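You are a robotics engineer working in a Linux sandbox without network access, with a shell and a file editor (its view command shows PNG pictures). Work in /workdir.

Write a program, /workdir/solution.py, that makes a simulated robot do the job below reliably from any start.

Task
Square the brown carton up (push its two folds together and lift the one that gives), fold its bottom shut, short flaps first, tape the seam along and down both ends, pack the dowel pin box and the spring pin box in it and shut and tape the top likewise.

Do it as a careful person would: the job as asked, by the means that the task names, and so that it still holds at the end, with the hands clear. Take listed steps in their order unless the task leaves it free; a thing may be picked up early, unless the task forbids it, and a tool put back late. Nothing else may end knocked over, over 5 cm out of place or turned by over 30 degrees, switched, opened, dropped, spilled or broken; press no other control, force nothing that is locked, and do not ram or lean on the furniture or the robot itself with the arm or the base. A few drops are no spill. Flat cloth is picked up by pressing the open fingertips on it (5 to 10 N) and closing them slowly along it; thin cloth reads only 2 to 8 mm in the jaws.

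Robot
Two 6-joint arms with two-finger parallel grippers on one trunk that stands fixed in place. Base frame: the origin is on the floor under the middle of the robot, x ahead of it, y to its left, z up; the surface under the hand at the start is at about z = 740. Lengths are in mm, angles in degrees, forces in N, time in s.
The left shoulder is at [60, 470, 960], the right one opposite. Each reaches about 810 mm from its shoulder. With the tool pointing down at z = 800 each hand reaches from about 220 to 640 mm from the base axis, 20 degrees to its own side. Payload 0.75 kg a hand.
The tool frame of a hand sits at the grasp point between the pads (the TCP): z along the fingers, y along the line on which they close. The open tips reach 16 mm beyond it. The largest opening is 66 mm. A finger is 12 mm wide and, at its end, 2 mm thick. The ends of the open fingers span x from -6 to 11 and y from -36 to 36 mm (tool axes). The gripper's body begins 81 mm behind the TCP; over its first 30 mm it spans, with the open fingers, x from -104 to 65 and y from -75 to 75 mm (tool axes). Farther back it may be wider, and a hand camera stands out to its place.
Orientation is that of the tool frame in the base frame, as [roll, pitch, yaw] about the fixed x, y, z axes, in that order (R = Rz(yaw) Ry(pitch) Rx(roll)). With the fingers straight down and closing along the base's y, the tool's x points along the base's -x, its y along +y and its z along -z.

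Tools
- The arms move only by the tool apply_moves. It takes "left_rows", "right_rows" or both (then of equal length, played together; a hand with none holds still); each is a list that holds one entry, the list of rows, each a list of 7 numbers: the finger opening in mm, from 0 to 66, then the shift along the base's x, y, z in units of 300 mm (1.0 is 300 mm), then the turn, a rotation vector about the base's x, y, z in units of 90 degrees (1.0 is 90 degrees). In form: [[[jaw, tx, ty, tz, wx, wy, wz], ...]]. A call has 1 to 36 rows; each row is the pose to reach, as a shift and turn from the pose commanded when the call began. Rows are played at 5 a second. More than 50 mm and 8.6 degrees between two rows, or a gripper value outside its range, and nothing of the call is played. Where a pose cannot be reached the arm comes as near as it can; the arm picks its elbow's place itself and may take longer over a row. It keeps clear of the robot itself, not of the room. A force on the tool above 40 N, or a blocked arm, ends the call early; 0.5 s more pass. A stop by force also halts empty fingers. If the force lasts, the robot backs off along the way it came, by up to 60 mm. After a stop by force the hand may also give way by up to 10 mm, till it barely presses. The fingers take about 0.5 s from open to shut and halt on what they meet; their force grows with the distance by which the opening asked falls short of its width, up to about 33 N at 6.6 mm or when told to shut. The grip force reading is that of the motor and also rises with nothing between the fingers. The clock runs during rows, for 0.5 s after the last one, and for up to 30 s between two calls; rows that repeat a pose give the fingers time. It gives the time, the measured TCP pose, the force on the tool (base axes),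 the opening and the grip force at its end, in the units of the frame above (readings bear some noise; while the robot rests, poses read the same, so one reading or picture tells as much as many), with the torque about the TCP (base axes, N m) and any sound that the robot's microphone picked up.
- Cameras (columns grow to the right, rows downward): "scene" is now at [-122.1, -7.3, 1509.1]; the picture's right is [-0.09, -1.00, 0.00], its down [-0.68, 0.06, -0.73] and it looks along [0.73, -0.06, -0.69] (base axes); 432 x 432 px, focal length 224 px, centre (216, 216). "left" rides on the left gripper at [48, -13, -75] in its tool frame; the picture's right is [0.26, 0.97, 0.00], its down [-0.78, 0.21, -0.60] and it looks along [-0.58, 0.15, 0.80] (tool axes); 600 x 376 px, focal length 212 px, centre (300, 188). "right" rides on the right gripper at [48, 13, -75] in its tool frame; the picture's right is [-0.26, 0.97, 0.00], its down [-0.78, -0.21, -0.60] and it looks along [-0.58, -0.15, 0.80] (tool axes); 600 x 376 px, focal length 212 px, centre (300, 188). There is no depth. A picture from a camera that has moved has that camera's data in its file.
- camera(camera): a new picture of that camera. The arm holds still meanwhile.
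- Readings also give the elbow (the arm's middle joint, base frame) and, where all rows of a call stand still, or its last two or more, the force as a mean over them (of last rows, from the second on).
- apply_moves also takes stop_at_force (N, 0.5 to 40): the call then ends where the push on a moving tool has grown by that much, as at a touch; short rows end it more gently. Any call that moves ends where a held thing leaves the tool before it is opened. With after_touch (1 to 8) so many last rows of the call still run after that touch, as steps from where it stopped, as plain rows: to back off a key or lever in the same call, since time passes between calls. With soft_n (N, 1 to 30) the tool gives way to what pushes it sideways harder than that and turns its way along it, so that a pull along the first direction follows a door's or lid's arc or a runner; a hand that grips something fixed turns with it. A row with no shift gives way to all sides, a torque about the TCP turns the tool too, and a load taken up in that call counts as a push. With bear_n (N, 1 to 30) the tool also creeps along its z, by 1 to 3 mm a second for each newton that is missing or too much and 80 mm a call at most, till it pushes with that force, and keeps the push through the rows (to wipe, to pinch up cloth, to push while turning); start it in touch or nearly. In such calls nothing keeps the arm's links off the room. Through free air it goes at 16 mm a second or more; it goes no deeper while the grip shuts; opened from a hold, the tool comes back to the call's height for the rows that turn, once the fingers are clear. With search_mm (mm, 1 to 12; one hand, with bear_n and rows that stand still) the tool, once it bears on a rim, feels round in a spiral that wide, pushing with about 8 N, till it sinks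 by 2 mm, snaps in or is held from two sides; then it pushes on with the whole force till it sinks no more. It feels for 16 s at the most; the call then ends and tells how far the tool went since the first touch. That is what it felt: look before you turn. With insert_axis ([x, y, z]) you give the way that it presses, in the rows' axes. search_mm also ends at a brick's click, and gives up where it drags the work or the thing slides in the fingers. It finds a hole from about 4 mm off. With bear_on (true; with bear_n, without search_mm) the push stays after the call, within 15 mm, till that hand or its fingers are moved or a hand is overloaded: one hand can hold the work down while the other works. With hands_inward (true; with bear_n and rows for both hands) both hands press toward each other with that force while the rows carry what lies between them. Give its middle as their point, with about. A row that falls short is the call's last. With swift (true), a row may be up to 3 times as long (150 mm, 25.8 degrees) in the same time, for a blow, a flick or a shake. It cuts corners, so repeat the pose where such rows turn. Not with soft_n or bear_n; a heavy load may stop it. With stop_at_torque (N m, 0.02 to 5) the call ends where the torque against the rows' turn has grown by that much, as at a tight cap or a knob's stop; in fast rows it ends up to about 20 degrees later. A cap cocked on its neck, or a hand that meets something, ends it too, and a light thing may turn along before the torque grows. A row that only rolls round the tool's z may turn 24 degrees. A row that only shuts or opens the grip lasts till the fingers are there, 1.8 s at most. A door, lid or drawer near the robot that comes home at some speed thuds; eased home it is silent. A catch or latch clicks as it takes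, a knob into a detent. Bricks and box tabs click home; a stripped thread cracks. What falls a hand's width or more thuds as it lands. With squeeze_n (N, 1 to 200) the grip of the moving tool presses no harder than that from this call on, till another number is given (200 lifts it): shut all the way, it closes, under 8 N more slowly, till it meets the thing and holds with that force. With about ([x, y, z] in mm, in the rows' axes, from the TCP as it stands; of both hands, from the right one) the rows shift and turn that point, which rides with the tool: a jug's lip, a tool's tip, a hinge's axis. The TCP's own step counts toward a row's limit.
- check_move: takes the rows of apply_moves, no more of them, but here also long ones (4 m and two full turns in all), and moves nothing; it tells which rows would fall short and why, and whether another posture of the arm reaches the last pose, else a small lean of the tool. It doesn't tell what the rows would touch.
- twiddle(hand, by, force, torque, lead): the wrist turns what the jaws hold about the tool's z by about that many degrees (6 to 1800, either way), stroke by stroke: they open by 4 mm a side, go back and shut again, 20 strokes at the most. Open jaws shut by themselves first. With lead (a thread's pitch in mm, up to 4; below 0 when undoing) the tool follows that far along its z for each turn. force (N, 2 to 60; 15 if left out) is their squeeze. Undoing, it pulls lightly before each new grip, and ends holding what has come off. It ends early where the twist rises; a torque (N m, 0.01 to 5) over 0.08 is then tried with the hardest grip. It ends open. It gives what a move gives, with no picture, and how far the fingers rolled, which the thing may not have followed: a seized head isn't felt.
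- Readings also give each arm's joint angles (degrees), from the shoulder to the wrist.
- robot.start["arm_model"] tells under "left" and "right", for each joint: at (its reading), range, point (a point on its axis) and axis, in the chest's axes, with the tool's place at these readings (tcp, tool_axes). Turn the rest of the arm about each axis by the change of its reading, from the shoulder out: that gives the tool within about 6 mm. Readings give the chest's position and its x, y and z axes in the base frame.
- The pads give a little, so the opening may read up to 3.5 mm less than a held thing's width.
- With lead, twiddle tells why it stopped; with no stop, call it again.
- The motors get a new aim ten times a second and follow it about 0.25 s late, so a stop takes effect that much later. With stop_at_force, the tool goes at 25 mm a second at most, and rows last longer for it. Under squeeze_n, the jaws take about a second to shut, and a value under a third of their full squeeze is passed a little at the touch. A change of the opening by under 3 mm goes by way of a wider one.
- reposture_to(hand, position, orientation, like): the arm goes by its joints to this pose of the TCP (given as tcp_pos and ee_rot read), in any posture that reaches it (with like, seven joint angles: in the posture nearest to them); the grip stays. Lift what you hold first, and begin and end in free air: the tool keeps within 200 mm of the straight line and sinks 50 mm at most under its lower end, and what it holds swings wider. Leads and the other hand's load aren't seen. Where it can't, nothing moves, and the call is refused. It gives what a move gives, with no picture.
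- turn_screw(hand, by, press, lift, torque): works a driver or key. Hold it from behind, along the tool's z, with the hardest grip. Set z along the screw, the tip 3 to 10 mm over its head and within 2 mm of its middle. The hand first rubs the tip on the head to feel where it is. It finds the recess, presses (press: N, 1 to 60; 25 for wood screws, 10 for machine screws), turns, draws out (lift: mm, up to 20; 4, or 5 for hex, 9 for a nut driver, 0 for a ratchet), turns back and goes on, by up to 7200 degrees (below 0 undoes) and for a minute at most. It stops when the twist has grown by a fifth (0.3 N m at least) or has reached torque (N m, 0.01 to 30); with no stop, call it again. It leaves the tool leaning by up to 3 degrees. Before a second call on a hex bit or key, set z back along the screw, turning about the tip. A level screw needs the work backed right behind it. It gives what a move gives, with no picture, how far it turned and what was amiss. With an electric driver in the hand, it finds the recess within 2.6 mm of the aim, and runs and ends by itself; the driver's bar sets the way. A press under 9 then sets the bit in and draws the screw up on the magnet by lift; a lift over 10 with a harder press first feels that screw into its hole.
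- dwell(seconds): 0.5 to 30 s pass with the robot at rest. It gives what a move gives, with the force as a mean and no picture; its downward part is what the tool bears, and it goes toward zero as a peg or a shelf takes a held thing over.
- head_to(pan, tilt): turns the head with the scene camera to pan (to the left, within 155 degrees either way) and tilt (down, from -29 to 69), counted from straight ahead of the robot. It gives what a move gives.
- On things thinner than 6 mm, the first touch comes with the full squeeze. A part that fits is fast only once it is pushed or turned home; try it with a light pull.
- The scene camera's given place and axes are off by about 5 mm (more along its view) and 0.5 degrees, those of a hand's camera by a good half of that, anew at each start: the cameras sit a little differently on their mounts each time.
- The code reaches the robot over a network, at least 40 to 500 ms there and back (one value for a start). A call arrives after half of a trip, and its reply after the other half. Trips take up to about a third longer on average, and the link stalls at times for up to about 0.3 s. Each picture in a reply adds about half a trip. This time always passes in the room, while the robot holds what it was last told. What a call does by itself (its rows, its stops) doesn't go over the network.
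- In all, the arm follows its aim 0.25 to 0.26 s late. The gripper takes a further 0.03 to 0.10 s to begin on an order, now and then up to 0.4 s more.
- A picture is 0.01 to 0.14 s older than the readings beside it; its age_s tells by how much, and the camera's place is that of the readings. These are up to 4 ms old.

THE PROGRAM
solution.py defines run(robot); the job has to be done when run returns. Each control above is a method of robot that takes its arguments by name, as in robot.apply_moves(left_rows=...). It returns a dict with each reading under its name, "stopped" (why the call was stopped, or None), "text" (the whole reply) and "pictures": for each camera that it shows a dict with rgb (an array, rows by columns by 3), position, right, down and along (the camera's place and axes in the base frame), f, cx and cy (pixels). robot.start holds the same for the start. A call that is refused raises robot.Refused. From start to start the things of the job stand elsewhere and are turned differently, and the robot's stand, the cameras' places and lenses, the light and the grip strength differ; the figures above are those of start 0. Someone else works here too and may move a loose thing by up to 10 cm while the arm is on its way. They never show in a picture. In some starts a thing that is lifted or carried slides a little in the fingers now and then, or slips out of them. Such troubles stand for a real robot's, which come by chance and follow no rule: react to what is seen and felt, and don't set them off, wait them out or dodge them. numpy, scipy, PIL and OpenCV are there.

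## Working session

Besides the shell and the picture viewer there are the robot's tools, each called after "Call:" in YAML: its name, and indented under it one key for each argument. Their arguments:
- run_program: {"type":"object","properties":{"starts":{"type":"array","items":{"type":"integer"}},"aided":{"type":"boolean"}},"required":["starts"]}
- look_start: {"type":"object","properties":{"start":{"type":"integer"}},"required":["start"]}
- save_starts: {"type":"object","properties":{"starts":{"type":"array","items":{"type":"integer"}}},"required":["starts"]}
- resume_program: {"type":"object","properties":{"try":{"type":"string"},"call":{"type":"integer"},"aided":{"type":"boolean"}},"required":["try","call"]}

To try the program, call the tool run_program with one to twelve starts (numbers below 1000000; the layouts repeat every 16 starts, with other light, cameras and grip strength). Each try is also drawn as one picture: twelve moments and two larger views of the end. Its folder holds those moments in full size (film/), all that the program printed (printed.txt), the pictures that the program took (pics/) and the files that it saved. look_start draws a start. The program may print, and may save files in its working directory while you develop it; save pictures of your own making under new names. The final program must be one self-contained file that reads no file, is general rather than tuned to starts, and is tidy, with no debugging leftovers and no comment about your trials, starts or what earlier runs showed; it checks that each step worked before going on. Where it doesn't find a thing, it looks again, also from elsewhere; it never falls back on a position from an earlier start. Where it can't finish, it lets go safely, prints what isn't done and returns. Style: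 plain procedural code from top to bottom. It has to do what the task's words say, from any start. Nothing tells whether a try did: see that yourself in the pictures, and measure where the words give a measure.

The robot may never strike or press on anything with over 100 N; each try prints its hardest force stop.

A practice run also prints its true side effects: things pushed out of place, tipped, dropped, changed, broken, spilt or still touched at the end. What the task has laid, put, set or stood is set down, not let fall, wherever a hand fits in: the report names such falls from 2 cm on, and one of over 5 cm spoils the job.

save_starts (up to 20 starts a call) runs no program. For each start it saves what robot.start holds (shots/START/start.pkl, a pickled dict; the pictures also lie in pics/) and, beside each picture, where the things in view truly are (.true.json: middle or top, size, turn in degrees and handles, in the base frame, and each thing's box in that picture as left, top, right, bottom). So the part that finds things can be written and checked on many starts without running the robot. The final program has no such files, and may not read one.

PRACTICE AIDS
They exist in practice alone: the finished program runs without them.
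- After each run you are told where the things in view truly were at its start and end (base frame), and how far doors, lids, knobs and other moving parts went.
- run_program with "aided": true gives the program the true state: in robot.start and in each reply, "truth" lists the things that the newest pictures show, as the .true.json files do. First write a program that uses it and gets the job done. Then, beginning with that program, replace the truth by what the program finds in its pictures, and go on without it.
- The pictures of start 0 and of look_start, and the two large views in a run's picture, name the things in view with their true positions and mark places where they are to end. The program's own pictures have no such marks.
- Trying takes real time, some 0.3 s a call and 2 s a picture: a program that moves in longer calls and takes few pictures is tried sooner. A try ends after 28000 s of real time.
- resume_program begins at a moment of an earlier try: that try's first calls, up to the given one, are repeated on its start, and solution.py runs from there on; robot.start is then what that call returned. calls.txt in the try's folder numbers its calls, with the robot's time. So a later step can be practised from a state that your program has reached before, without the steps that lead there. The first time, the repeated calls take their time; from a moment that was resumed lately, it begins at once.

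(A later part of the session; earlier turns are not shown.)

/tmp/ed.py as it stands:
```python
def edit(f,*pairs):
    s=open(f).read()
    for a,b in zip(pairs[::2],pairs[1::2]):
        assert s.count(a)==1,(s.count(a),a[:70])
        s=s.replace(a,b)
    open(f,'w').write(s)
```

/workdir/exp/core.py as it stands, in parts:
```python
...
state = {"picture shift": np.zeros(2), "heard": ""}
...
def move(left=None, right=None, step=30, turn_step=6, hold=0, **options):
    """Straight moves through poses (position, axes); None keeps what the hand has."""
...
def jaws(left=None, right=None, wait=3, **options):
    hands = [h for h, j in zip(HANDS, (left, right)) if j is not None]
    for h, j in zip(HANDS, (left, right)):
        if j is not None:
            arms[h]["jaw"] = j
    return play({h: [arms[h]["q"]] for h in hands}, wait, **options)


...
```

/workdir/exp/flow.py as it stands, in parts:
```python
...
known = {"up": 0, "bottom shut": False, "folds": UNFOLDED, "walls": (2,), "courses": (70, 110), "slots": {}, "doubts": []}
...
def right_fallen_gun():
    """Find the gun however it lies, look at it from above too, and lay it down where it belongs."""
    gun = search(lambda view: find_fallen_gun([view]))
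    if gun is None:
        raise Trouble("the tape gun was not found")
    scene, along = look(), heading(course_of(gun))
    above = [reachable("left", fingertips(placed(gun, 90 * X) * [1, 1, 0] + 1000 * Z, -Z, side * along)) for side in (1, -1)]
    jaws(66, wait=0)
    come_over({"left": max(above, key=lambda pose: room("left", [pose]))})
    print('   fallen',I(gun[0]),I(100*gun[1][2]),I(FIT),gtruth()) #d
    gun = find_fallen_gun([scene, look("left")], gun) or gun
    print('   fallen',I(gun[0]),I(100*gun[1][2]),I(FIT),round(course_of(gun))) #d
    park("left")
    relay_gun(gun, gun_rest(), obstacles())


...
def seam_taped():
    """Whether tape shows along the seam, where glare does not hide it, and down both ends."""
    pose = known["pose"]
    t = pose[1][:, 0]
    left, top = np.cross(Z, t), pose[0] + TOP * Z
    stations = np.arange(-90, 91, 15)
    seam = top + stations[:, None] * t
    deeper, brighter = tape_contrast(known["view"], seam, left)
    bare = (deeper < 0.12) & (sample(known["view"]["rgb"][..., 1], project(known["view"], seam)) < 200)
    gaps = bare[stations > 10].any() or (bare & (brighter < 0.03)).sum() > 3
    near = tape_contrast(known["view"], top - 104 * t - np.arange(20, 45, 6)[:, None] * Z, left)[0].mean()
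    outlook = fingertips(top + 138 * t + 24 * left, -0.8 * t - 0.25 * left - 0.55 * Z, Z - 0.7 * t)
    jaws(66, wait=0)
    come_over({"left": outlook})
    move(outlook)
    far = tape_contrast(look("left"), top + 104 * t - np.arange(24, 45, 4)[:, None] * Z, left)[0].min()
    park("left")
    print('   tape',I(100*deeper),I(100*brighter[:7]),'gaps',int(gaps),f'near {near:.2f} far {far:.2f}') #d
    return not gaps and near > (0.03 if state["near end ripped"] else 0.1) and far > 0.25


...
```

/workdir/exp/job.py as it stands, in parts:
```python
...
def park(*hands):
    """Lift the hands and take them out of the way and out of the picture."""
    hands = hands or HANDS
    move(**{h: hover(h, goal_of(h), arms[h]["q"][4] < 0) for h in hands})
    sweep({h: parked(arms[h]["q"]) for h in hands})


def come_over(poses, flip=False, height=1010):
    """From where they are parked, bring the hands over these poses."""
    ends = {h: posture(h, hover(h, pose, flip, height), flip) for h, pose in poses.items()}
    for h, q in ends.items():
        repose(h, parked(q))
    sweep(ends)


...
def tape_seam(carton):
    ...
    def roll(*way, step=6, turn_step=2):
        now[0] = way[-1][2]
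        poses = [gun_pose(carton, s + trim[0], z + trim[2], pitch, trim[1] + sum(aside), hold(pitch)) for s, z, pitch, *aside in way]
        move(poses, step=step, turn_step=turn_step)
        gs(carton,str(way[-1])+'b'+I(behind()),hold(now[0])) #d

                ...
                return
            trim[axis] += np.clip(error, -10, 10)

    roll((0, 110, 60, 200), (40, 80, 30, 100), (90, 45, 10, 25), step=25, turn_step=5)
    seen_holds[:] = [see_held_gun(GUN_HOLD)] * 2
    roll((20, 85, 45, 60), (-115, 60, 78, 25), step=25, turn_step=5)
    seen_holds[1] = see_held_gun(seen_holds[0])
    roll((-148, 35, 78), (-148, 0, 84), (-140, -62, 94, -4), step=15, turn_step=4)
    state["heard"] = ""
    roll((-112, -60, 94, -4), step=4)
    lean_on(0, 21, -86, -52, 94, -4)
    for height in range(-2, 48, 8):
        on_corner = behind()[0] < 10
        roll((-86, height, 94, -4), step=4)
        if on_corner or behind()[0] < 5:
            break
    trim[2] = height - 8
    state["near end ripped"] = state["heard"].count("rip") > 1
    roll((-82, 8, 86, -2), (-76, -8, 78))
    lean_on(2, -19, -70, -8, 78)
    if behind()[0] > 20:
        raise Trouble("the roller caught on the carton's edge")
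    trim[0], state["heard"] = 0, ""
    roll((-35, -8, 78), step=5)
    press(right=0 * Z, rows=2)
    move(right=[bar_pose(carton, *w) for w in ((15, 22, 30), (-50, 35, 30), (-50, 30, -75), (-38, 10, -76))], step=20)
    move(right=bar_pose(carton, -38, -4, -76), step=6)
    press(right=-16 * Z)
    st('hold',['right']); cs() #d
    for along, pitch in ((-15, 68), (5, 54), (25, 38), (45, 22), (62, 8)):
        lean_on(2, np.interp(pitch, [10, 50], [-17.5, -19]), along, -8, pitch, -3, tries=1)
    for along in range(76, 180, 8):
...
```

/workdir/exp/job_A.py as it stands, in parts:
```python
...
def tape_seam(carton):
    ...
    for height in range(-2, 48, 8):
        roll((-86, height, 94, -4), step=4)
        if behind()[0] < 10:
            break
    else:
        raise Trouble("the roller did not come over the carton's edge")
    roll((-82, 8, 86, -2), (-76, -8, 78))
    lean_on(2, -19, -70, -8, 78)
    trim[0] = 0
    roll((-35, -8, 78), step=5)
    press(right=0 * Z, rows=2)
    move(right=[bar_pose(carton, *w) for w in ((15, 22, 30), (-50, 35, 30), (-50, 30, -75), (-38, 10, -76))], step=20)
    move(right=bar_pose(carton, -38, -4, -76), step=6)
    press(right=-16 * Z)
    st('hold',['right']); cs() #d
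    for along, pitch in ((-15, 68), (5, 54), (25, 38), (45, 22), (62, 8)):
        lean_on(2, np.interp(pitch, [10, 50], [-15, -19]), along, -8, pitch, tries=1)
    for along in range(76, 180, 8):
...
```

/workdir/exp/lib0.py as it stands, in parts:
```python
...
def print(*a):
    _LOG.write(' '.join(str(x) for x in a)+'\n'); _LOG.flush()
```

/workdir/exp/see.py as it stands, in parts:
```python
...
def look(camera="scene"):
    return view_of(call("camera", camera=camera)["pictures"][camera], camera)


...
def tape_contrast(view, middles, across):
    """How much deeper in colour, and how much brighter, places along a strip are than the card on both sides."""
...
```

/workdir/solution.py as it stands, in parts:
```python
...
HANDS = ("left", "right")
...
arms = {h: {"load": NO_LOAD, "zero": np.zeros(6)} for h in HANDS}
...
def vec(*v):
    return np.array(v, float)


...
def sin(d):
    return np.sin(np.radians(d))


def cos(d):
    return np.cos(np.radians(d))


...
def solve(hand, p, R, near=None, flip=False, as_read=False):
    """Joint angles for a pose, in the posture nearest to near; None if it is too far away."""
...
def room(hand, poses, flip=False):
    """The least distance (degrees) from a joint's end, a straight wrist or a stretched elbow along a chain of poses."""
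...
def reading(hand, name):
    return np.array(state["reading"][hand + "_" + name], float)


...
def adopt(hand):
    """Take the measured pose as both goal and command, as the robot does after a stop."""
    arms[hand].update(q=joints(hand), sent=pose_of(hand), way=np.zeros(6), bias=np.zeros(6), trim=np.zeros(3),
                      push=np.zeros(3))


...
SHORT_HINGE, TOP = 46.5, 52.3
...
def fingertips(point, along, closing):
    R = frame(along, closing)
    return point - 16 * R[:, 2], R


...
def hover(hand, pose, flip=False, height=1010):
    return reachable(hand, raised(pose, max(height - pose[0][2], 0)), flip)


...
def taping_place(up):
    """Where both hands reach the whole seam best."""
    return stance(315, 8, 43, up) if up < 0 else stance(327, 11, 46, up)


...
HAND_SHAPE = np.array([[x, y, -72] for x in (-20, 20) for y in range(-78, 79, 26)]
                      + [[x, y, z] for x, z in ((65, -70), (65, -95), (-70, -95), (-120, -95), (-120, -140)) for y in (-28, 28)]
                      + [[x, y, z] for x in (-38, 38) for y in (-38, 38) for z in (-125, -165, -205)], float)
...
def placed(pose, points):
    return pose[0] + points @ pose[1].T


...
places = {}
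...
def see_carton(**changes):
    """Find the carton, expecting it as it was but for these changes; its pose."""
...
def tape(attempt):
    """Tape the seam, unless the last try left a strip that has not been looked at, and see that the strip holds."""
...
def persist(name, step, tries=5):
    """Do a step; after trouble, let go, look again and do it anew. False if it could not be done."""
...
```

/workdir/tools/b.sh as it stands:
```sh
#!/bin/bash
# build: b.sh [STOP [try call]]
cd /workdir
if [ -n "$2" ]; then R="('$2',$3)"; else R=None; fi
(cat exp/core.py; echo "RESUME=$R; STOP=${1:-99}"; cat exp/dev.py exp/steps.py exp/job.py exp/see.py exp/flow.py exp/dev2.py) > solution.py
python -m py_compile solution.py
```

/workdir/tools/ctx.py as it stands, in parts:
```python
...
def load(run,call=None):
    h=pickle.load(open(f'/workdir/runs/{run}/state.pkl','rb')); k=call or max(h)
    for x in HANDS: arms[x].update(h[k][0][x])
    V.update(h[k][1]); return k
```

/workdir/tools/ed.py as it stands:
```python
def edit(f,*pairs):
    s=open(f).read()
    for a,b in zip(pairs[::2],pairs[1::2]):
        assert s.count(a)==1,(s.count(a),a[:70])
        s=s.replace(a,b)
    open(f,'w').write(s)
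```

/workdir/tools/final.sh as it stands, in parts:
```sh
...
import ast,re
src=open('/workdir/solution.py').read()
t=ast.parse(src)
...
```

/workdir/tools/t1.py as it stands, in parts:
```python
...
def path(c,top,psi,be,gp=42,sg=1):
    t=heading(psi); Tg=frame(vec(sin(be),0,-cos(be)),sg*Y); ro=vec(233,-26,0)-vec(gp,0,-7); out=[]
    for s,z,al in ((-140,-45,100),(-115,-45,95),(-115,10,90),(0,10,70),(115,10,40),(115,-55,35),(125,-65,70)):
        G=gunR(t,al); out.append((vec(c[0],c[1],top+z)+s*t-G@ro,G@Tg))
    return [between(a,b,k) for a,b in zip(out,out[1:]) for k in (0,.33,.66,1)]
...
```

View /workdir/view/a.png

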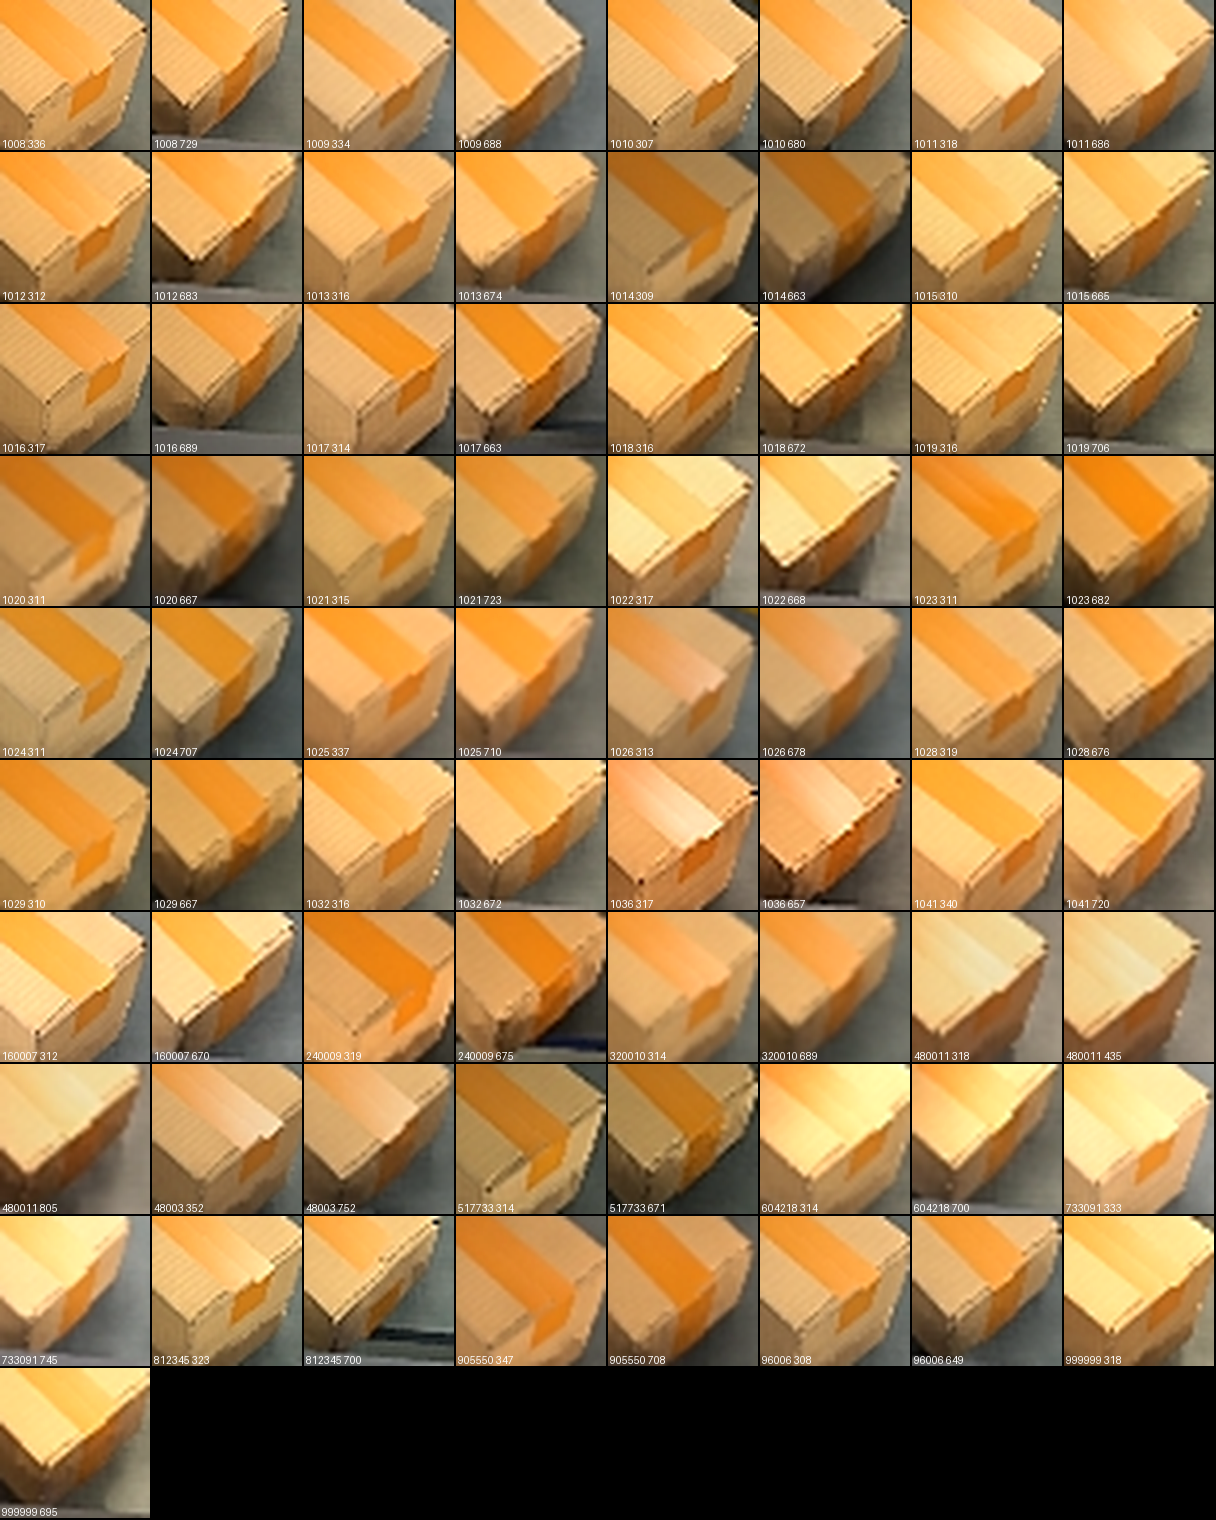

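```bash
cd /workdir; cat exp/dev.py exp/dev2.py; wc -l exp/steps.py; grep -n "#d$" exp/job.py exp/flow.py | cut -c1-170 | head -40
```

```text
import pickle, os, copy
np.set_printoptions(precision=1, suppress=True, linewidth=200)
class S: pass
_LOG=open('log.txt','w') if __name__!='offline' else None
if _LOG:
    def print(*a): _LOG.write(' '.join(str(x) for x in a)+'\n'); _LOG.flush()
V={}
def I(v): return '('+','.join(str(int(round(x))) for x in v)+')'
def upd(r):
    if 'truth' in r:
        new={t['name'].replace('brown carton ',''):t for t in r['truth']}; anyc=any('carton' in t['name'] for t in new.values())
        S.truth={**{k:t for k,t in S.truth.items() if not(anyc and 'carton' in t['name'])},**new}
def mark(): S.hist[S.call]=copy.deepcopy((arms,V,{k:v for k,v in state.items() if k not in('robot','reading')}))
_call=call; _play=play
def call(name,**a):
    r=_call(name,**a); S.call+=1; upd(r); mark()
    S.reads[S.call]=dict({k:v for k,v in r.items() if k not in('pictures','truth','text')},truth=S.truth)
    odd=[f'{k}: {v}' for k,v in r.items() if not k.startswith(('left_','right_','left joints','right joints','chest','head','time','truth','pictures','text','stop','taken'))]
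    if odd: print('   '+' '.join(o[:110] for o in odd if 'stops so far' not in o).replace('heard: ','~'))
    if name=='camera':
        c=a['camera']; P=r['pictures'][c]; tag=getattr(S,'tag',None) or __import__('sys')._getframe(2).f_code.co_name; S.tag=None
        S.rec.append(dict(tag=tag,cam=c,pic=P,call=S.call,truth=S.truth,zero={h:arms[h]['zero'] for h in HANDS},load=arms['left']['load'],shift=state['picture shift'],last={k:v for k,v in state['reading'].items() if k not in('pictures','truth','text')}))
    if r.get('stopped'): print(f'   [{S.call}] STOP',r['stopped'][:90])
    return r
def play(*a,**k):
    ok=_play(*a,**k); mark(); return ok
def pic(c,tag=None):
    S.tag=tag; return look(c)
def st(tag='',hands=HANDS):
    s=f"[{S.call}] {tag}:"
    for h in hands:
        p,R=pose_of(h); o=float(reading(h,'opening'))
        s+=f" {h[0].upper()} {I(p)} d{I(p-goal_of(h)[0])} F{I(reading(h,'force'))}"+(f" o{o}" if abs(o-arms[h]['jaw'])>1 else '')
    print(s)
def cart():
    T=S.truth; th=[T[n]['now'] if n!='back wall' else 180-T[n]['now'] for n in('left wall','right wall','back wall') if n in T]
    th=np.mean(th) if th else 90; d=vec(-cos(th),sin(th),0); n=vec(sin(th),cos(th),0)
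    L0,R0=vec(100,0,0),vec(-100,0,0)
    W={'front':vec(0,-1.75,0),'right':R0+70*d-1.75*n,'left':L0+70*d+1.75*n,'back':140*d+vec(0,1.75,0)}
    P={'right':R0,'back':R0+140*d,'left':L0+140*d}; M=[];O=[]
    for w,c in W.items():
        k='brown carton' if w=='front' else w+' wall'
        if k in T:
            M.append(c);O.append(T[k]['centre'])
            if w in P: M.append(P[w]);O.append(T[k]['pivot'])
        for e,s in(('top',1),('bottom',-1)):
            k=f'{w} {e} flap'
            if k in T: M.append(c+Z*s*(50.5 if w in('front','back') else 46.5));O.append(T[k]['pivot'])
    if len(M)<3 or np.linalg.matrix_rank(np.array(M)-np.mean(M,0),tol=1)<2:
        t=T['brown carton']; a=heading(t['yaw']+180); p=vec(*t['centre']); print('     (front wall only)',t)
        up=0 if p[2]<760 else 1 if p[2]<830 else -1
        c=up*Z if up else np.cross(a,Z); R=np.column_stack([a,np.cross(c,a),c]); return p+71.75*R[:,1]*(1 if up==0 else V.get('fs',1)),R,th
    M=np.array(M);O=np.array(O,float)
    R=Rotation.align_vectors(O-O.mean(0),M-M.mean(0))[0].as_matrix()
    return O.mean(0)+R@(70*d-M.mean(0)),R,th
def cs(tag=''):
    try: p,R,th=cart()
    except Exception: print('     no carton'); return
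    fl=' '.join(''.join(w[0] for w in n.split()[:2])+f"={t['now']:.0f}" for n,t in sorted(S.truth.items()) if 'flap' in n and abs(t['now'])>1.5)
    print(f'     {tag} C{I(p)} a{I(100*R[:,0])} c{I(100*R[:,2])} th{th:.0f} {fl}')
def tr(*names):
    print('      ',' '.join(f"{n[-7:]}:"+I(t.get('centre',t.get('top')))+''.join(f" {k}{t[k]:.0f}" for k in('yaw','tilt') if k in t) for n,t in S.truth.items() if n in names))
def run(robot):
    S.hist={}; S.reads={}; S.call=0; S.rec=[]; S.truth={}
    state['robot']=robot; state['reading']=robot.start; upd(robot.start)
    if RESUME:
        S.call=RESUME[1]; f=f'/workdir/{RESUME[0]}/state.pkl'
        if os.path.exists(f): S.hist=pickle.load(open(f,'rb'))
    saved=S.hist.get(S.call)
    if 'left_tcp_pos' not in robot.start: call('dwell',seconds=0.5)
    if saved and len(saved)>=2:
        if len(saved)>2: state.update(saved[2])
        for h in HANDS: arms[h].update(saved[0][h])
        V.update(saved[1])
    else:
        for h in HANDS:
            adopt(h); arms[h]['jaw']=float(np.clip(reading(h,'opening'),0,66))
    try: main()
    except Exception:
        import traceback; print('EXC',' | '.join(f'{f.name}:{f.line[:60]}' for f in traceback.extract_tb(__import__('sys').exc_info()[2])[-3:]),traceback.format_exc().splitlines()[-1])
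    finally:
        mark(); pickle.dump(S.rec,open('rec.pkl','wb')); pickle.dump(S.hist,open('state.pkl','wb')); pickle.dump(S.reads,open('reads.pkl','wb'))
FIT=[0,0]

def gtruth():
    g=S.truth.get('red tape gun'); return g and f" C{I(g['centre'])} H{I(g['handles'][0])} y{g['yaw']:.0f} t{g['tilt']}" or ''
def stage(k,name):
    if V.get('stage',0)>k or k>STOP: return False
    V['stage']=k; mark(); print(f'== {k} {name} @{S.call}'); return True
def safe(f):
    def g(*a,**k):
        try: return f(*a,**k)
        except Exception as e: return ''
    return g
def where():
    import traceback; print('    at',' '.join(f'{f.name}:{f.lineno}' for f in traceback.extract_tb(__import__('sys').exc_info()[2])[1:-1]),'call',S.call)
@safe
def vs_truth(g):
    p,R,th=cart(); a=R[:,0]; fl=' '.join(''.join(w[0] for w in n.split()[:2])+f"={t['now']:.0f}" for n,t in sorted(S.truth.items()) if 'flap' in n and abs(t['now'])>1.5 and (t['pivot'][2]>p[2]+20))
    return f'| e{I([*(g[:2]-p[:2]),wrap(g[2]-bearing(a),180)])} z{p[2]:.0f} th{th:.0f} {fl}'
@safe
def gun_vs_truth(g):
    t=true_gun(); return 'e'+I([*(g[0]-t[0])[:2],wrap(course_of(g)-course_of(t))])
@safe
def box_vs_truth(n,b):
    t=true_box(n.split()[0]); return 'e'+I([*(b[0]-t[0])[:2],wrap(course_of(b)-course_of(t),180)]) if b else 'true'+I(t[0])
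@safe
def boxes_in():
    c=true_stance(); return [I((true_box(n)[0]-c[0])@c[1][:,:2])+str(S.truth[n+' pin box']['centre'][2]) for n in('dowel','spring')]
hang_true=safe(hang_true); gs=safe(gs); dbg_carry=safe(dbg_carry)
_look=look
def look(camera='scene'):
    S.tag=getattr(S,'tag',None) or __import__('sys')._getframe(1).f_code.co_name
    if S.tag=='search': S.tag=__import__('sys')._getframe(2).f_code.co_name
    v=_look(camera); S.rec[-1]['stage']=V.get('stage')
    if S.truth and S.rec[-1]['tag'] not in('check_unmoved','calibrate'): call('dwell',seconds=.5); S.rec[-1]['truth']=S.truth
    return v
def mark(): S.hist[S.call]=copy.deepcopy((arms,V,{k:v for k,v in state.items() if k not in('robot','reading')},{k:v for k,v in known.items() if k!='view'},places))
def begin(robot):
    upd(robot.start)
    if RESUME:
        S.call=RESUME[1]; S.hist=pickle.load(open(f'/workdir/{RESUME[0]}/state.pkl','rb')); saved=copy.deepcopy(S.hist[S.call])
        for h in HANDS: arms[h].update(saved[0][h]); arms[h]['load']=arms[h]['load'] if arms[h]['load'][0] else NO_LOAD
        V.update(saved[1]); state.update(saved[2]); known.update(saved[3]); places.update(saved[4])
_run=run
def run(robot):
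    S.hist={}; S.reads={}; S.call=0; S.rec=[]; S.truth={}
    if 'left_tcp_pos' not in robot.start: robot.start=robot.dwell(seconds=.5)
    try: _run(robot)
    except Exception:
        import traceback; print('EXC',' | '.join(f'{f.name}:{f.line[:60]}' for f in traceback.extract_tb(__import__('sys').exc_info()[2])[-3:]),traceback.format_exc().splitlines()[-1])
    finally:
        mark(); pickle.dump(S.rec,open('rec.pkl','wb')); pickle.dump(S.hist,open('state.pkl','wb')); pickle.dump(S.reads,open('reads.pkl','wb'))
55 exp/steps.py
exp/job.py:123:            if match<0.8: print('   cal',hand,round(match,2),(tips-project(empty,placed(felt(hand),FINGERTIPS))).ravel()) #d
exp/job.py:150:    print('   zeros',fit.x[:6],fit.x[6:12],fit.x[12:],round(fit.cost,1)) #d
exp/job.py:170:    st('slid') #d
exp/job.py:227:    st(f'push {I(level.values())} {I(beside.values())}') #d
exp/job.py:230:    print('   span',round(span),round(np.linalg.norm(tip_of("left") - tip_of("right")))) #d
exp/job.py:241:    st(f'arc {opened} h {tip_of("right")[2]-level["right"]:.0f}',['right']) #d
exp/job.py:287:        dbg_carry(k,pose,len(path)) #d
exp/job.py:362:    st('end',['right']); cs() #d
exp/job.py:420:    st('pinch'); cs() #d
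exp/job.py:471:    st('spread'); cs() #d
exp/job.py:535:    st('gun',['left']) #d
exp/job.py:541:    print('   lifted',reading('left','opening'),reading('left','grip_force'),hang_true()) #d
exp/job.py:589:    print('   relay',len(laying),round(worth(lifting,laying)),I(solve('left',*lifting[1])),I(solve('left',*laying[1]))) #d
exp/job.py:600:        st('hang'+gtruth(),['left']) #d
exp/job.py:605:    st('laid'+gtruth(),['left']) #d
exp/job.py:627:    st('bar',['right']); cs() #d
exp/job.py:644:        gs(carton,str(way[-1])+'b'+I(behind()),hold(now[0])) #d
exp/job.py:685:    st('hold',['right']); cs() #d
exp/job.py:817:    st('shut',[hand]) #d
exp/job.py:853:        if height<20: st(str(height),[hand]) #d
exp/flow.py:40:            print('   fit',I(guess) if guess is not None else None,f'{wrong:.2f}',vs_truth(guess)) #d
exp/flow.py:61:    if news>10: print('   news',news) #d
exp/flow.py:69:    print('   closer',I(seen[0]-expected[0]),round(wrap(course_of(seen)-course_of(expected),period)),I(FIT)) #d
exp/flow.py:97:    print('   fallen',I(gun[0]),I(100*gun[1][2]),I(FIT),gtruth()) #d
exp/flow.py:99:    print('   fallen',I(gun[0]),I(100*gun[1][2]),I(FIT),round(course_of(gun))) #d
exp/flow.py:118:    print('   gun',I(gun[0]),round(course_of(gun)),gun_vs_truth(gun)) #d
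exp/flow.py:126:    print('   hold',I(hold[0]),I(np.degrees(rotvec(hold[1]@GUN_HOLD[1].T))),'true',hang_true(),I(FIT)) #d
exp/flow.py:155:    print('   box',name[:3],box and I(box[0]),box_vs_truth(name,box)) #d
exp/flow.py:181:    print('   tape',I(100*deeper),I(100*brighter[:7]),'gaps',int(gaps),f'near {near:.2f} far {far:.2f}') #d
exp/flow.py:257:        print('   box',name[:3],box and I(box[0]),box_vs_truth(name,box)) #d
exp/flow.py:304:    print('   turned',round(fit_as(view, **after)[1]/fit_as(view)[1],2)) #d
exp/flow.py:391:    print('   plan',name[:3],plans[name][1],I(plans[name][2][:2]),round(plans[name][4])) #d
exp/flow.py:421:    print('   in',box and I((box[0]-p)@R),boxes_in()) #d
exp/flow.py:467:            where() #d
exp/flow.py:476:    begin(robot) #d
exp/flow.py:479:        if not stage(k,name): continue #d
```

```bash
cd /workdir && sed -n '/^def gs/,/^def /p' exp/steps.py | head -14; awk '/== 15/,/== 16/' runs/110_start345/log.txt | awk '/\(-148|\(-140/,/\(-35, -8/' | cut -c1-170; echo; for d in runs/1[01]*; do [ -f $d/log.txt ] && echo -n "${d#runs/}:$(awk '/\(-140, -62/{n=0;on=1} on&&/rip/{n+=gsub(/rip/,"")} on&&/\(-86, -?[0-9]+, 94/{m=n} /\(-76, -8, 78/{if(on)printf "%d",m; on=0}' $d/log.txt) "; done | sed 's/_start/./g'; tools/b.sh
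```

```text
def gs(carton,tag,hold):
    r=gun_true(); p,R=felt('left'); t=carton[1][:,0]; A=np.array([t,np.cross(Z,t),Z]); c=cart()[0]+TOP*Z
    ro,G=r
    print(f"[{S.call}] {tag} felt{I(A@(p+R@hold[0]-carton[0]-TOP*Z))} true{I(A@(ro-c))} al{np.degrees(np.arctan2(-G[2,0],-G[:,0]@t)):.0f} gz{I(np.degrees([G[:,2]@t,G[2,2]]))}")
def true_gun():
[632] (-140, -62, 94, -4)b(-3,6,-6) felt(-137,-10,-56) true(-130,-4,-49) al95 gz(-5,-2)
[633] (-112, -60, 94, -4)b(8,-1,0) felt(-120,-3,-60) true(-116,-1,-54) al94 gz(-2,-2)
   ~rip
[634] (-86, -52, 94, -4)b(17,-4,2) felt(-103,0,-54) true(-118,3,-53) al86 gz(-4,-1)
   ~snap, rip
[635] (-86, -52, 94, -4)b(18,-4,2) felt(-99,0,-54) true(-117,4,-52) al85 gz(-4,-1)
[636] (-86, -52, 94, -4)b(21,-5,1) felt(-99,1,-53) true(-116,4,-52) al85 gz(-4,-1)
   ~rip, rip
[637] (-86, -2, 94, -4)b(16,-2,-4) felt(-95,-2,2) true(-113,-1,3) al85 gz(-2,-2)
   ~rip
[638] (-86, 6, 94, -4)b(8,1,-5) felt(-86,-5,11) true(-102,1,13) al87 gz(-4,-1)
[639] (-86, 14, 94, -4)b(-1,1,-3) felt(-78,-5,17) true(-76,-2,20) al94 gz(-2,-2)
   ~rip
[640] (-76, -8, 78)b(2,5,-15) felt(-71,-5,13) true(-74,2,15) al77 gz(-3,-1)
[641] (-70, -8, 78)b(7,5,-15) felt(-69,-5,13) true(-72,2,15) al76 gz(-3,-1)
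[642] (-70, -8, 78)b(6,7,-16) felt(-68,-7,10) true(-70,2,12) al76 gz(-3,-1)
[643] (-70, -8, 78)b(6,8,-19) felt(-68,-8,9) true(-72,1,12) al76 gz(-3,-1)
   ~rip
[644] (-35, -8, 78)b(8,8,-19) felt(-43,-8,9) true(-46,2,12) al76 gz(-3,-1)

100.258: 100.259: 100.261: 100.262: 100.264: 100.266: 100.270: 100.275: 101.258: 101.259: 101.261: 101.264: 101.275: 101.279: 104.288:34 104.289:25 104.290:44 104.291:34 104.292:34 104.293:33 104.294:33 104.295:33 104.298:4 104.300:24 105.297:34 105.298:43 105.299:23 105.301:33 105.302:23 105.303:23 105.305:23 105.307:343 105.311:33 105.312:34 106.305: 107.305: 108.315:34 108.321:34 108.322:33 108.323:33 108.324:33 108.328:33 109.305:33 109.315:34 109.321:24 109.322:24 109.323:43330 109.326:34 110.323:33 110.336:43 110.339:34 110.341:24 110.343:35 110.345:35 110.346:33 110.347:23 110.348:22 110.349:42 110.350:45 110.351:43 
```

Call:
run_program:
  starts: [812345]
  aided: true

```text
start 812345: the program ran to its end; ended at 1213 s after 722 calls; force stops 0; side effects: none; picture: runs/114_start812345/film.png
truly, at the start (base frame, mm): dowel pin box middle [655.0, 101.0, 757.0], turned -58.0 degrees; brown carton inside top [383.0, 110.0, 813.0], turned -103.0 degrees; spring pin box middle [597.0, -150.0, 757.0], turned -152.0 degrees; brown carton left bottom flap middle [353.0, 147.0, 748.0], turned to 0.0 degrees (shut 90.0, open 0.0); brown carton left wall middle [433.0, 129.0, 748.0], turned to 2.0 degrees (shut 90.0, open 0.0); brown carton front bottom flap middle [342.0, 119.0, 742.0], turned to 0.0 degrees (shut 90.0, open 0.0); brown carton left top flap middle [514.0, 111.0, 748.0], turned to 0.0 degrees (shut 90.0, open 0.0); red tape gun middle [465.0, 339.0, 769.0], turned 2.0 degrees; brown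 carton back bottom flap middle [312.0, -18.0, 751.0], turned to 0.0 degrees (shut 90.0, open 0.0); brown carton back wall middle [396.0, -37.0, 751.0], turned to 178.0 degrees (shut 90.0, open 0.0); brown carton back top flap middle [480.0, -56.0, 751.0], turned to 0.0 degrees (shut 90.0, open 0.0); bronze bush middle [552.0, -832.0, 757.0], turned 90.0 degrees; feed unit base middle [612.0, -690.0, 803.0], turned -90.0 degrees; feed roller middle [552.0, -492.0, 759.0], turned 90.0 degrees; feed roller middle [552.0, -888.0, 759.0], turned 90.0 degrees; short sleeve middle [612.0, -548.0, 763.0], turned 90.0 degrees
truly, at the end (base frame, mm): brown carton middle [382.0, -38.0, 792.0], turned -132.0 degrees; brown carton left top flap middle [372.0, 57.0, 837.0], turned to 93.3 degrees (shut 90.0, open 0.0); brown carton right top flap middle [282.0, -40.0, 838.0], turned to 91.3 degrees (shut 90.0, open 0.0); brown carton back top flap middle [299.0, 31.0, 843.0], turned to 90.0 degrees (shut 90.0, open 0.0); brown carton front top flap middle [356.0, -14.0, 843.0], turned to 90.5 degrees (shut 90.0, open 0.0); brown carton left wall middle [395.0, 84.0, 792.0], turned to 88.1 degrees (shut 90.0, open 0.0); brown carton right wall middle [259.0, -67.0, 792.0], turned to 88.1 degrees (shut 90.0, open 0.0); brown carton back wall middle [272.0, 55.0, 792.0], turned to 91.9 degrees (shut 90.0, open 0.0); red tape gun middle [457.0, 336.0, 769.0], turned 0.0 degrees
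truly, parts that move: brown carton left bottom flap turns from 90 (shut) to 0 (open) degrees: 0 at the start, 0 to 166.8 on the way, 89.7 at the end; brown carton left wall turns from 90 (shut) to 0 (open) degrees: 2 at the start, 2 to 135 on the way, 88.1 at the end; brown carton front bottom flap turns from 90 (shut) to 0 (open) degrees: 0 at the start, 0 to 90.6 on the way, 90 at the end; brown carton left top flap turns from 90 (shut) to 0 (open) degrees: 0 at the start, -46.8 to 163.9 on the way, 93.3 at the end; brown carton back bottom flap turns from 90 (shut) to 0 (open) degrees: 0 at the start, -6.1 to 90.5 on the way, 90 at the end; brown carton back wall turns from 90 (shut) to 0 (open) degrees: 178 at the start, 45 to 178 on the way, 91.9 at the end; brown carton back top flap turns from 90 (shut) to 0 (open) degrees: 0 at the start, -106.4 to 90.4 on the way, 90 at the end; brown carton right bottom flap turns from 90 (shut) to 0 (open) degrees: 0.1 at the start, 0.1 to 164.2 on the way, 89.7 at the end
```

```bash
cd /workdir; cp final_112.py solution.py; ls -l --time-style=+%T runs/114_start812345/pics/000_scene.png runs/114_start812345/log.txt view/a.png; awk '/== 15/,/== 16/' runs/114_start812345/log.txt | awk '/hold/,/\(-35, -8/' | cut -c1-150 | head -28; grep "   tape" runs/114_start812345/log.txt; echo; awk '/== 15/,/== 16/' runs/109_start323/log.txt | awk '/\(-140/,/\(-35, -8/' | tail -16| cut -c1-150;  grep -E "   tape|Trouble" runs/109_start323/log.txt | cut -c1-150; uptime
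```

```text
-rw-r--r-- 1 agent agent   12598 16:52:48 runs/114_start812345/log.txt
-rw-r--r-- 1 agent agent  244500 00:00:00 runs/114_start812345/pics/000_scene.png
-rw-r--r-- 1 agent agent 1683736 16:23:56 view/a.png
   hold (129,24,138) (2,-1,4) true (130,15,133)(2,-3,2) (14060,14529)
[654] (-115, 60, 78, 25)b(1,2,-2) felt(-116,23,62) true(-106,28,67) al79 gz(-4,-1)
   hold (128,41,137) (0,-3,6) true (128,38,131)(-2,-3,1) (7117,8291)
[657] (-140, -62, 94, -4)b(0,0,-1) felt(-140,-4,-61) true(-144,4,-54) al92 gz(-8,0)
[658] (-112, -60, 94, -4)b(1,1,3) felt(-113,-5,-63) true(-116,3,-56) al93 gz(-6,0)
[659] (-86, -52, 94, -4)b(15,-4,2) felt(-101,0,-54) true(-118,4,-50) al87 gz(-6,0)
   ~rip
[660] (-86, -52, 94, -4)b(17,-4,2) felt(-97,0,-54) true(-117,4,-50) al86 gz(-4,0)
[661] (-86, -52, 94, -4)b(18,-4,2) felt(-93,0,-54) true(-116,4,-50) al85 gz(-3,0)
   ~rip, rip, rip
[662] (-86, -2, 94, -4)b(12,-1,-4) felt(-85,-3,2) true(-109,-2,5) al85 gz(-3,-1)
[663] (-86, 6, 94, -4)b(5,-1,-3) felt(-78,-3,9) true(-102,-2,12) al86 gz(-3,-1)
[664] (-86, 14, 94, -4)b(0,1,-4) felt(-73,-5,18) true(-76,-3,23) al93 gz(-3,-1)
   ~rip
[665] (-76, -8, 78)b(3,5,-10) felt(-65,-5,8) true(-75,2,15) al75 gz(-4,0)
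[666] (-70, -8, 78)b(6,4,-10) felt(-62,-4,8) true(-72,1,14) al75 gz(-4,0)
[667] (-70, -8, 78)b(5,10,-16) felt(-62,-10,5) true(-70,0,12) al75 gz(-2,0)
[668] (-70, -8, 78)b(5,12,-19) felt(-61,-12,5) true(-73,1,11) al74 gz(-4,1)
   ~rip
[669] (-35, -8, 78)b(8,8,-19) felt(-43,-8,5) true(-53,5,11) al74 gz(-2,1)
[673] hold: R (313,-84,855) d(2,0,3) F(8,3,17)
      C(328,9,792) a(67,74,0) c(0,0,100) th88 bt=90 fb=90 ft=90
   ~rip
[674] (-15, -8, 68, -3)b(8,6,-17) felt(-23,-9,4) true(-34,5,12) al63 gz(-3,2)
   ~rip
[675] (5, -8, 54, -3)b(9,7,-15) felt(-4,-10,-1) true(-18,5,12) al48 gz(-2,3)
   ~rip, rip
[676] (25, -8, 38, -3)b(7,3,-12) felt(18,-6,-8) true(2,6,12) al31 gz(-3,3)
   tape (2,8,17,25,31,36,41,46,48,52,54,57,62) (5,4,0,-4,-6,-7,-8) gaps 0 near 0.69 far 0.59
   tape (16,20,27,33,38,42,46,51,53,54,57,59,67) (3,1,0,-2,-5,-6,-8) gaps 0 near 0.60 far 0.58

Trouble while taping the bottom: a pose was out of reach
Trouble while taping the bottom: a pose was out of reach
Trouble while taping the bottom: a pose was out of reach
Trouble while taping the bottom: a pose was out of reach
Trouble while taping the bottom: a pose was out of reach
 16:53:46 up  4:26,  0 users,  load average: 0.03, 0.05, 0.05
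```

```bash
cd /workdir; sed -n '/^def parked/,/^def approach/p' solution.py; cat > /tmp/no.py <<'EOF'
import sys,numpy as np
sys.path.insert(0,'/workdir')
from final_112 import *
np.set_printoptions(precision=0,suppress=True)
for out,up_,down,sg,sk in product((160,175),(50,),(50,60),(1,-1),(0,)):
    res=[]
    for up in (-1,1):
        pose=taping_place(up); t=pose[1][:,0]; left=np.cross(Z,t); top=pose[0]+TOP*Z
        o=fingertips(top-out*t+up_*Z, cos(down)*t-sin(down)*Z+sk*left, sg*left)
        q=solve('right',*o); h=hover('right',o)
        cam=placed(o,vec(48,13,-75)); A=np.array([[-0.26,0.97,0],[-0.78,-0.21,-0.6],[-0.58,-0.15,0.8]])@o[1].T
        P=np.array([top-104*t+a*left-z*Z for a in(-50,50) for z in (12,36)]); d=(P-cam)@A.T; uv=d[:,:2]/d[:,2:]*212+[300,188]
        res.append(f"q{q} room{room('right',[h,o]):.0f} low{placed(o,HAND_SHAPE)[:,2].min():.0f} u{uv[:,0].min():.0f}-{uv[:,0].max():.0f} v{uv[:,1].min():.0f}-{uv[:,1].max():.0f}")
    print(out,up_,down,sg,'view',round(np.degrees(np.arctan2((cam-P.mean(0))[2],-(cam-P.mean(0))@t))),*res)
EOF
python /tmp/no.py; sed -n 648,670p runs/113_start812345/calls.txt | tr '\n' ';'; sed -n '/^def get_ready/,/^def clear_gun/p' solution.py
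```

```text
def parked(q):
    return np.r_[PARK, q[3:]]


def park(*hands):
    """Lift the hands and take them out of the way and out of the picture."""
    hands = hands or HANDS
    move(**{h: hover(h, goal_of(h), arms[h]["q"][4] < 0) for h in hands})
    sweep({h: parked(arms[h]["q"]) for h in hands})


def come_over(poses, flip=False, height=1010):
    """From where they are parked, bring the hands over these poses."""
    ends = {h: posture(h, hover(h, pose, flip, height), flip) for h, pose in poses.items()}
    for h, q in ends.items():
        repose(h, parked(q))
    sweep(ends)


def approach(poses, flip=False, height=1010):
160 50 50 1 view 37 q[ 82. -10. 127. -42.  38.  67.] room25 low988 u240-364 v68-127 q[ 77.  -2. 134. -58.  23.  81.] room18 low921 u240-364 v68-127
160 50 50 -1 view 66 q[  82.  -10.  127.  -42.   38. -113.] room25 low972 u240-363 v86-129 q[ 77.  -2. 134. -58.  23. -99.] room18 low905 u240-363 v86-129
160 50 60 1 view 42 q[ 79.  -7. 119. -24.  45.  50.] room23 low1006 u249-366 v91-143 q[ 74.  -1. 127. -28.  30.  50.] room23 low939 u249-366 v91-143
160 50 60 -1 view 71 q[  79.   -7.  119.  -24.   45. -130.] room23 low1000 u232-362 v64-110 q[  74.   -1.  127.  -28.   30. -130.] room23 low933 u232-362 v64-110
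175 50 50 1 view 34 q[ 84. -12. 129. -43.  39.  70.] room25 low988 u248-362 v81-135 q[ 79.  -4. 136. -59.  24.  84.] room19 low921 u248-362 v81-135
175 50 50 -1 view 62 q[  84.  -12.  129.  -43.   39. -110.] room25 low972 u237-359 v67-114 q[ 79.  -4. 136. -59.  24. -96.] room19 low905 u237-359 v67-114
175 50 60 1 view 39 q[ 80.  -9. 122. -25.  46.  52.] room23 low1006 u256-365 v104-152 q[ 76.  -3. 129. -30.  30.  52.] room23 low939 u256-365 v104-152
175 50 60 -1 view 67 q[  80.   -9.  122.  -25.   46. -128.] room23 low1000 u227-358 v42-93 q[  76.   -3.  129.  -30.   30. -128.] room23 low933 u227-358 v42-93
648 1115.4 s apply_moves;649 1117.0 s apply_moves;650 1117.8 s apply_moves;651 1118.5 s reposture_to;652 1126.3 s apply_moves;653 1129.5 s apply_moves;654 1133.1 s apply_moves;655 1134.1 s apply_moves;656 1135.8 s apply_moves;657 1138.8 s apply_moves;658 1140.4 s apply_moves;659 1141.7 s apply_moves;660 1141.7 s camera;661 1142.2 s camera;662 1144.0 s apply_moves;663 1148.7 s reposture_to;664 1150.2 s apply_moves;665 1152.0 s apply_moves;666 1152.1 s camera;667 1153.9 s apply_moves;668 1155.5 s apply_moves;669 1155.5 s camera;670 1155.9 s camera;def get_ready(attempt):
    see_gun()
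    note_boxes()
    lay_flat_ready()
    calibrate(known["pose"])
    for name in ("gun", "gun's home"):
        del places[name]
    see_carton()
    see_gun()
    note_boxes()


def clear_gun_away(attempt):
```

```bash
cd /workdir && echo "snaps by the move that follows in the log:"; cat runs/1{04,05,08,09,10,14}*/log.txt | awk '/snap/{getline; print}' | sed -E 's/^\[[0-9]+\] //; s/np\.[a-z0-9]+//g; s/\)b.*//' | cut -c1-24 | sort | uniq -c | sort -rn | head; cp exp/job.py exp/job_112.py; cp exp/flow.py exp/flow_112.py; python - <<'EOF'
exec(open('/workdir/tools/ed.py').read())
edit('exp/flow.py','''    near = tape_contrast(known["view"], top - 104 * t - np.arange(20, 45, 6)[:, None] * Z, left)[0].mean()
    outlook = fingertips(top + 138 * t + 24 * left, -0.8 * t - 0.25 * left - 0.55 * Z, Z - 0.7 * t)
    jaws(66, wait=0)
    come_over({"left": outlook})
    move(outlook)
''','''    outlooks = {"left": fingertips(top + 138 * t + 24 * left, -0.8 * t - 0.25 * left - 0.55 * Z, Z - 0.7 * t),
                "right": fingertips(top - 160 * t + 45 * Z, cos(48) * t - sin(48) * Z, left)}
    jaws(66, 66, wait=0)
    come_over(outlooks)
    move(**outlooks)
    near = tape_contrast(look("right"), top - 104 * t - np.arange(10, 39, 4)[:, None] * Z, left)[0].min()
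''','''    park("left")
    print('   tape\'''','''    park()
    print('   tape\'''','''near > (0.03 if state["near end ripped"] else 0.1) and far > 0.25''','''min(near, far) > 0.25''')
EOF
sed -n '/^def seam_taped/,/^# ---/p' exp/flow.py | tail -14; python - <<'EOF'
import pickle
h=pickle.load(open('/workdir/runs/114_start812345/state.pkl','rb')); s=h[max(h)]; print(s[2]); print(s[3].keys(), s[4].keys())
EOF
```

```text
snaps by the move that follows in the log:
     56 (114, -44, 78
     51 (100, 110, 60, 200
     10 (102, -42, 3
      7 (-86, -52, 94, -4
      6 (-86, -2, 94, -4
      1 (62, -8, 8, -3
    gaps = bare[stations > 10].any() or (bare & (brighter < 0.03)).sum() > 3
    outlooks = {"left": fingertips(top + 138 * t + 24 * left, -0.8 * t - 0.25 * left - 0.55 * Z, Z - 0.7 * t),
                "right": fingertips(top - 160 * t + 45 * Z, cos(48) * t - sin(48) * Z, left)}
    jaws(66, 66, wait=0)
    come_over(outlooks)
    move(**outlooks)
    near = tape_contrast(look("right"), top - 104 * t - np.arange(10, 39, 4)[:, None] * Z, left)[0].min()
    far = tape_contrast(look("left"), top + 104 * t - np.arange(24, 45, 4)[:, None] * Z, left)[0].min()
    park()
    print('   tape',I(100*deeper),I(100*brighter[:7]),'gaps',int(gaps),f'near {near:.2f} far {far:.2f}') #d
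    return not gaps and min(near, far) > 0.25


# ---------------------------------------------------------------- the steps of the job
{'picture shift': array([-1.32069974, -0.68492614]), 'heard': 'ripripsnap, ripsnap', 'near end ripped': True, 'strip torn': False}
dict_keys(['up', 'bottom shut', 'folds', 'walls', 'courses', 'slots', 'doubts', 'pose', 'wall', 'seen_folds', 'corners', 'strips', 'new strip', 'last taken']) dict_keys(["gun's home", 'gun'])
```

```bash
cd /workdir && python - <<'EOF'
exec(open('/workdir/tools/ed.py').read())
s=open('exp/job.py').read()
a='''    state["heard"] = ""
    roll((-112'''
assert s.count(a)==1
s=s.replace(a,'    roll((-112')
a='''    trim[2] = height - 8
    state["near end ripped"] = state["heard"].count("rip") > 1
'''
assert s.count(a)==1
s=s.replace(a,'''    trim[2], state["heard"] = height - 8, ""
''')
a='''    trim[0], state["heard"] = 0, ""
'''
assert s.count(a)==1
s=s.replace(a,'    trim[0] = 0\n')
open('exp/job.py','w').write(s)
EOF
tools/final.sh && cp solution.py final_115.py && python - <<'EOF'
s=open('/workdir/final_115.py').read()
s=s.replace('''    return not gaps and min(near''','''    print('gaps',gaps,'near',round(near,2),'far',round(far,2),'torn',state['strip torn'])
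    return not gaps and min(near''')
s+='''

def run(robot):
    import pickle
    h=pickle.load(open('/workdir/runs/114_start812345/state.pkl','rb')); saved=h[max(h)]
    state.update(saved[2]); known.update(saved[3]); places.update(saved[4])
    state.update(robot=robot, reading=robot.start)
    for hand in HANDS:
        arms[hand]['zero']=saved[0][hand]['zero']; adopt(hand); arms[hand]['jaw']=float(np.clip(reading(hand,'opening'),0,66))
    see_carton()
    print(persist('taping the top', lambda a: tape(a+1)), known['doubts'])
'''
open('/workdir/solution.py','w').write(s)
EOF
python -m py_compile solution.py
```

```text
unused []
undefined []
2087 lines; longest 143
```

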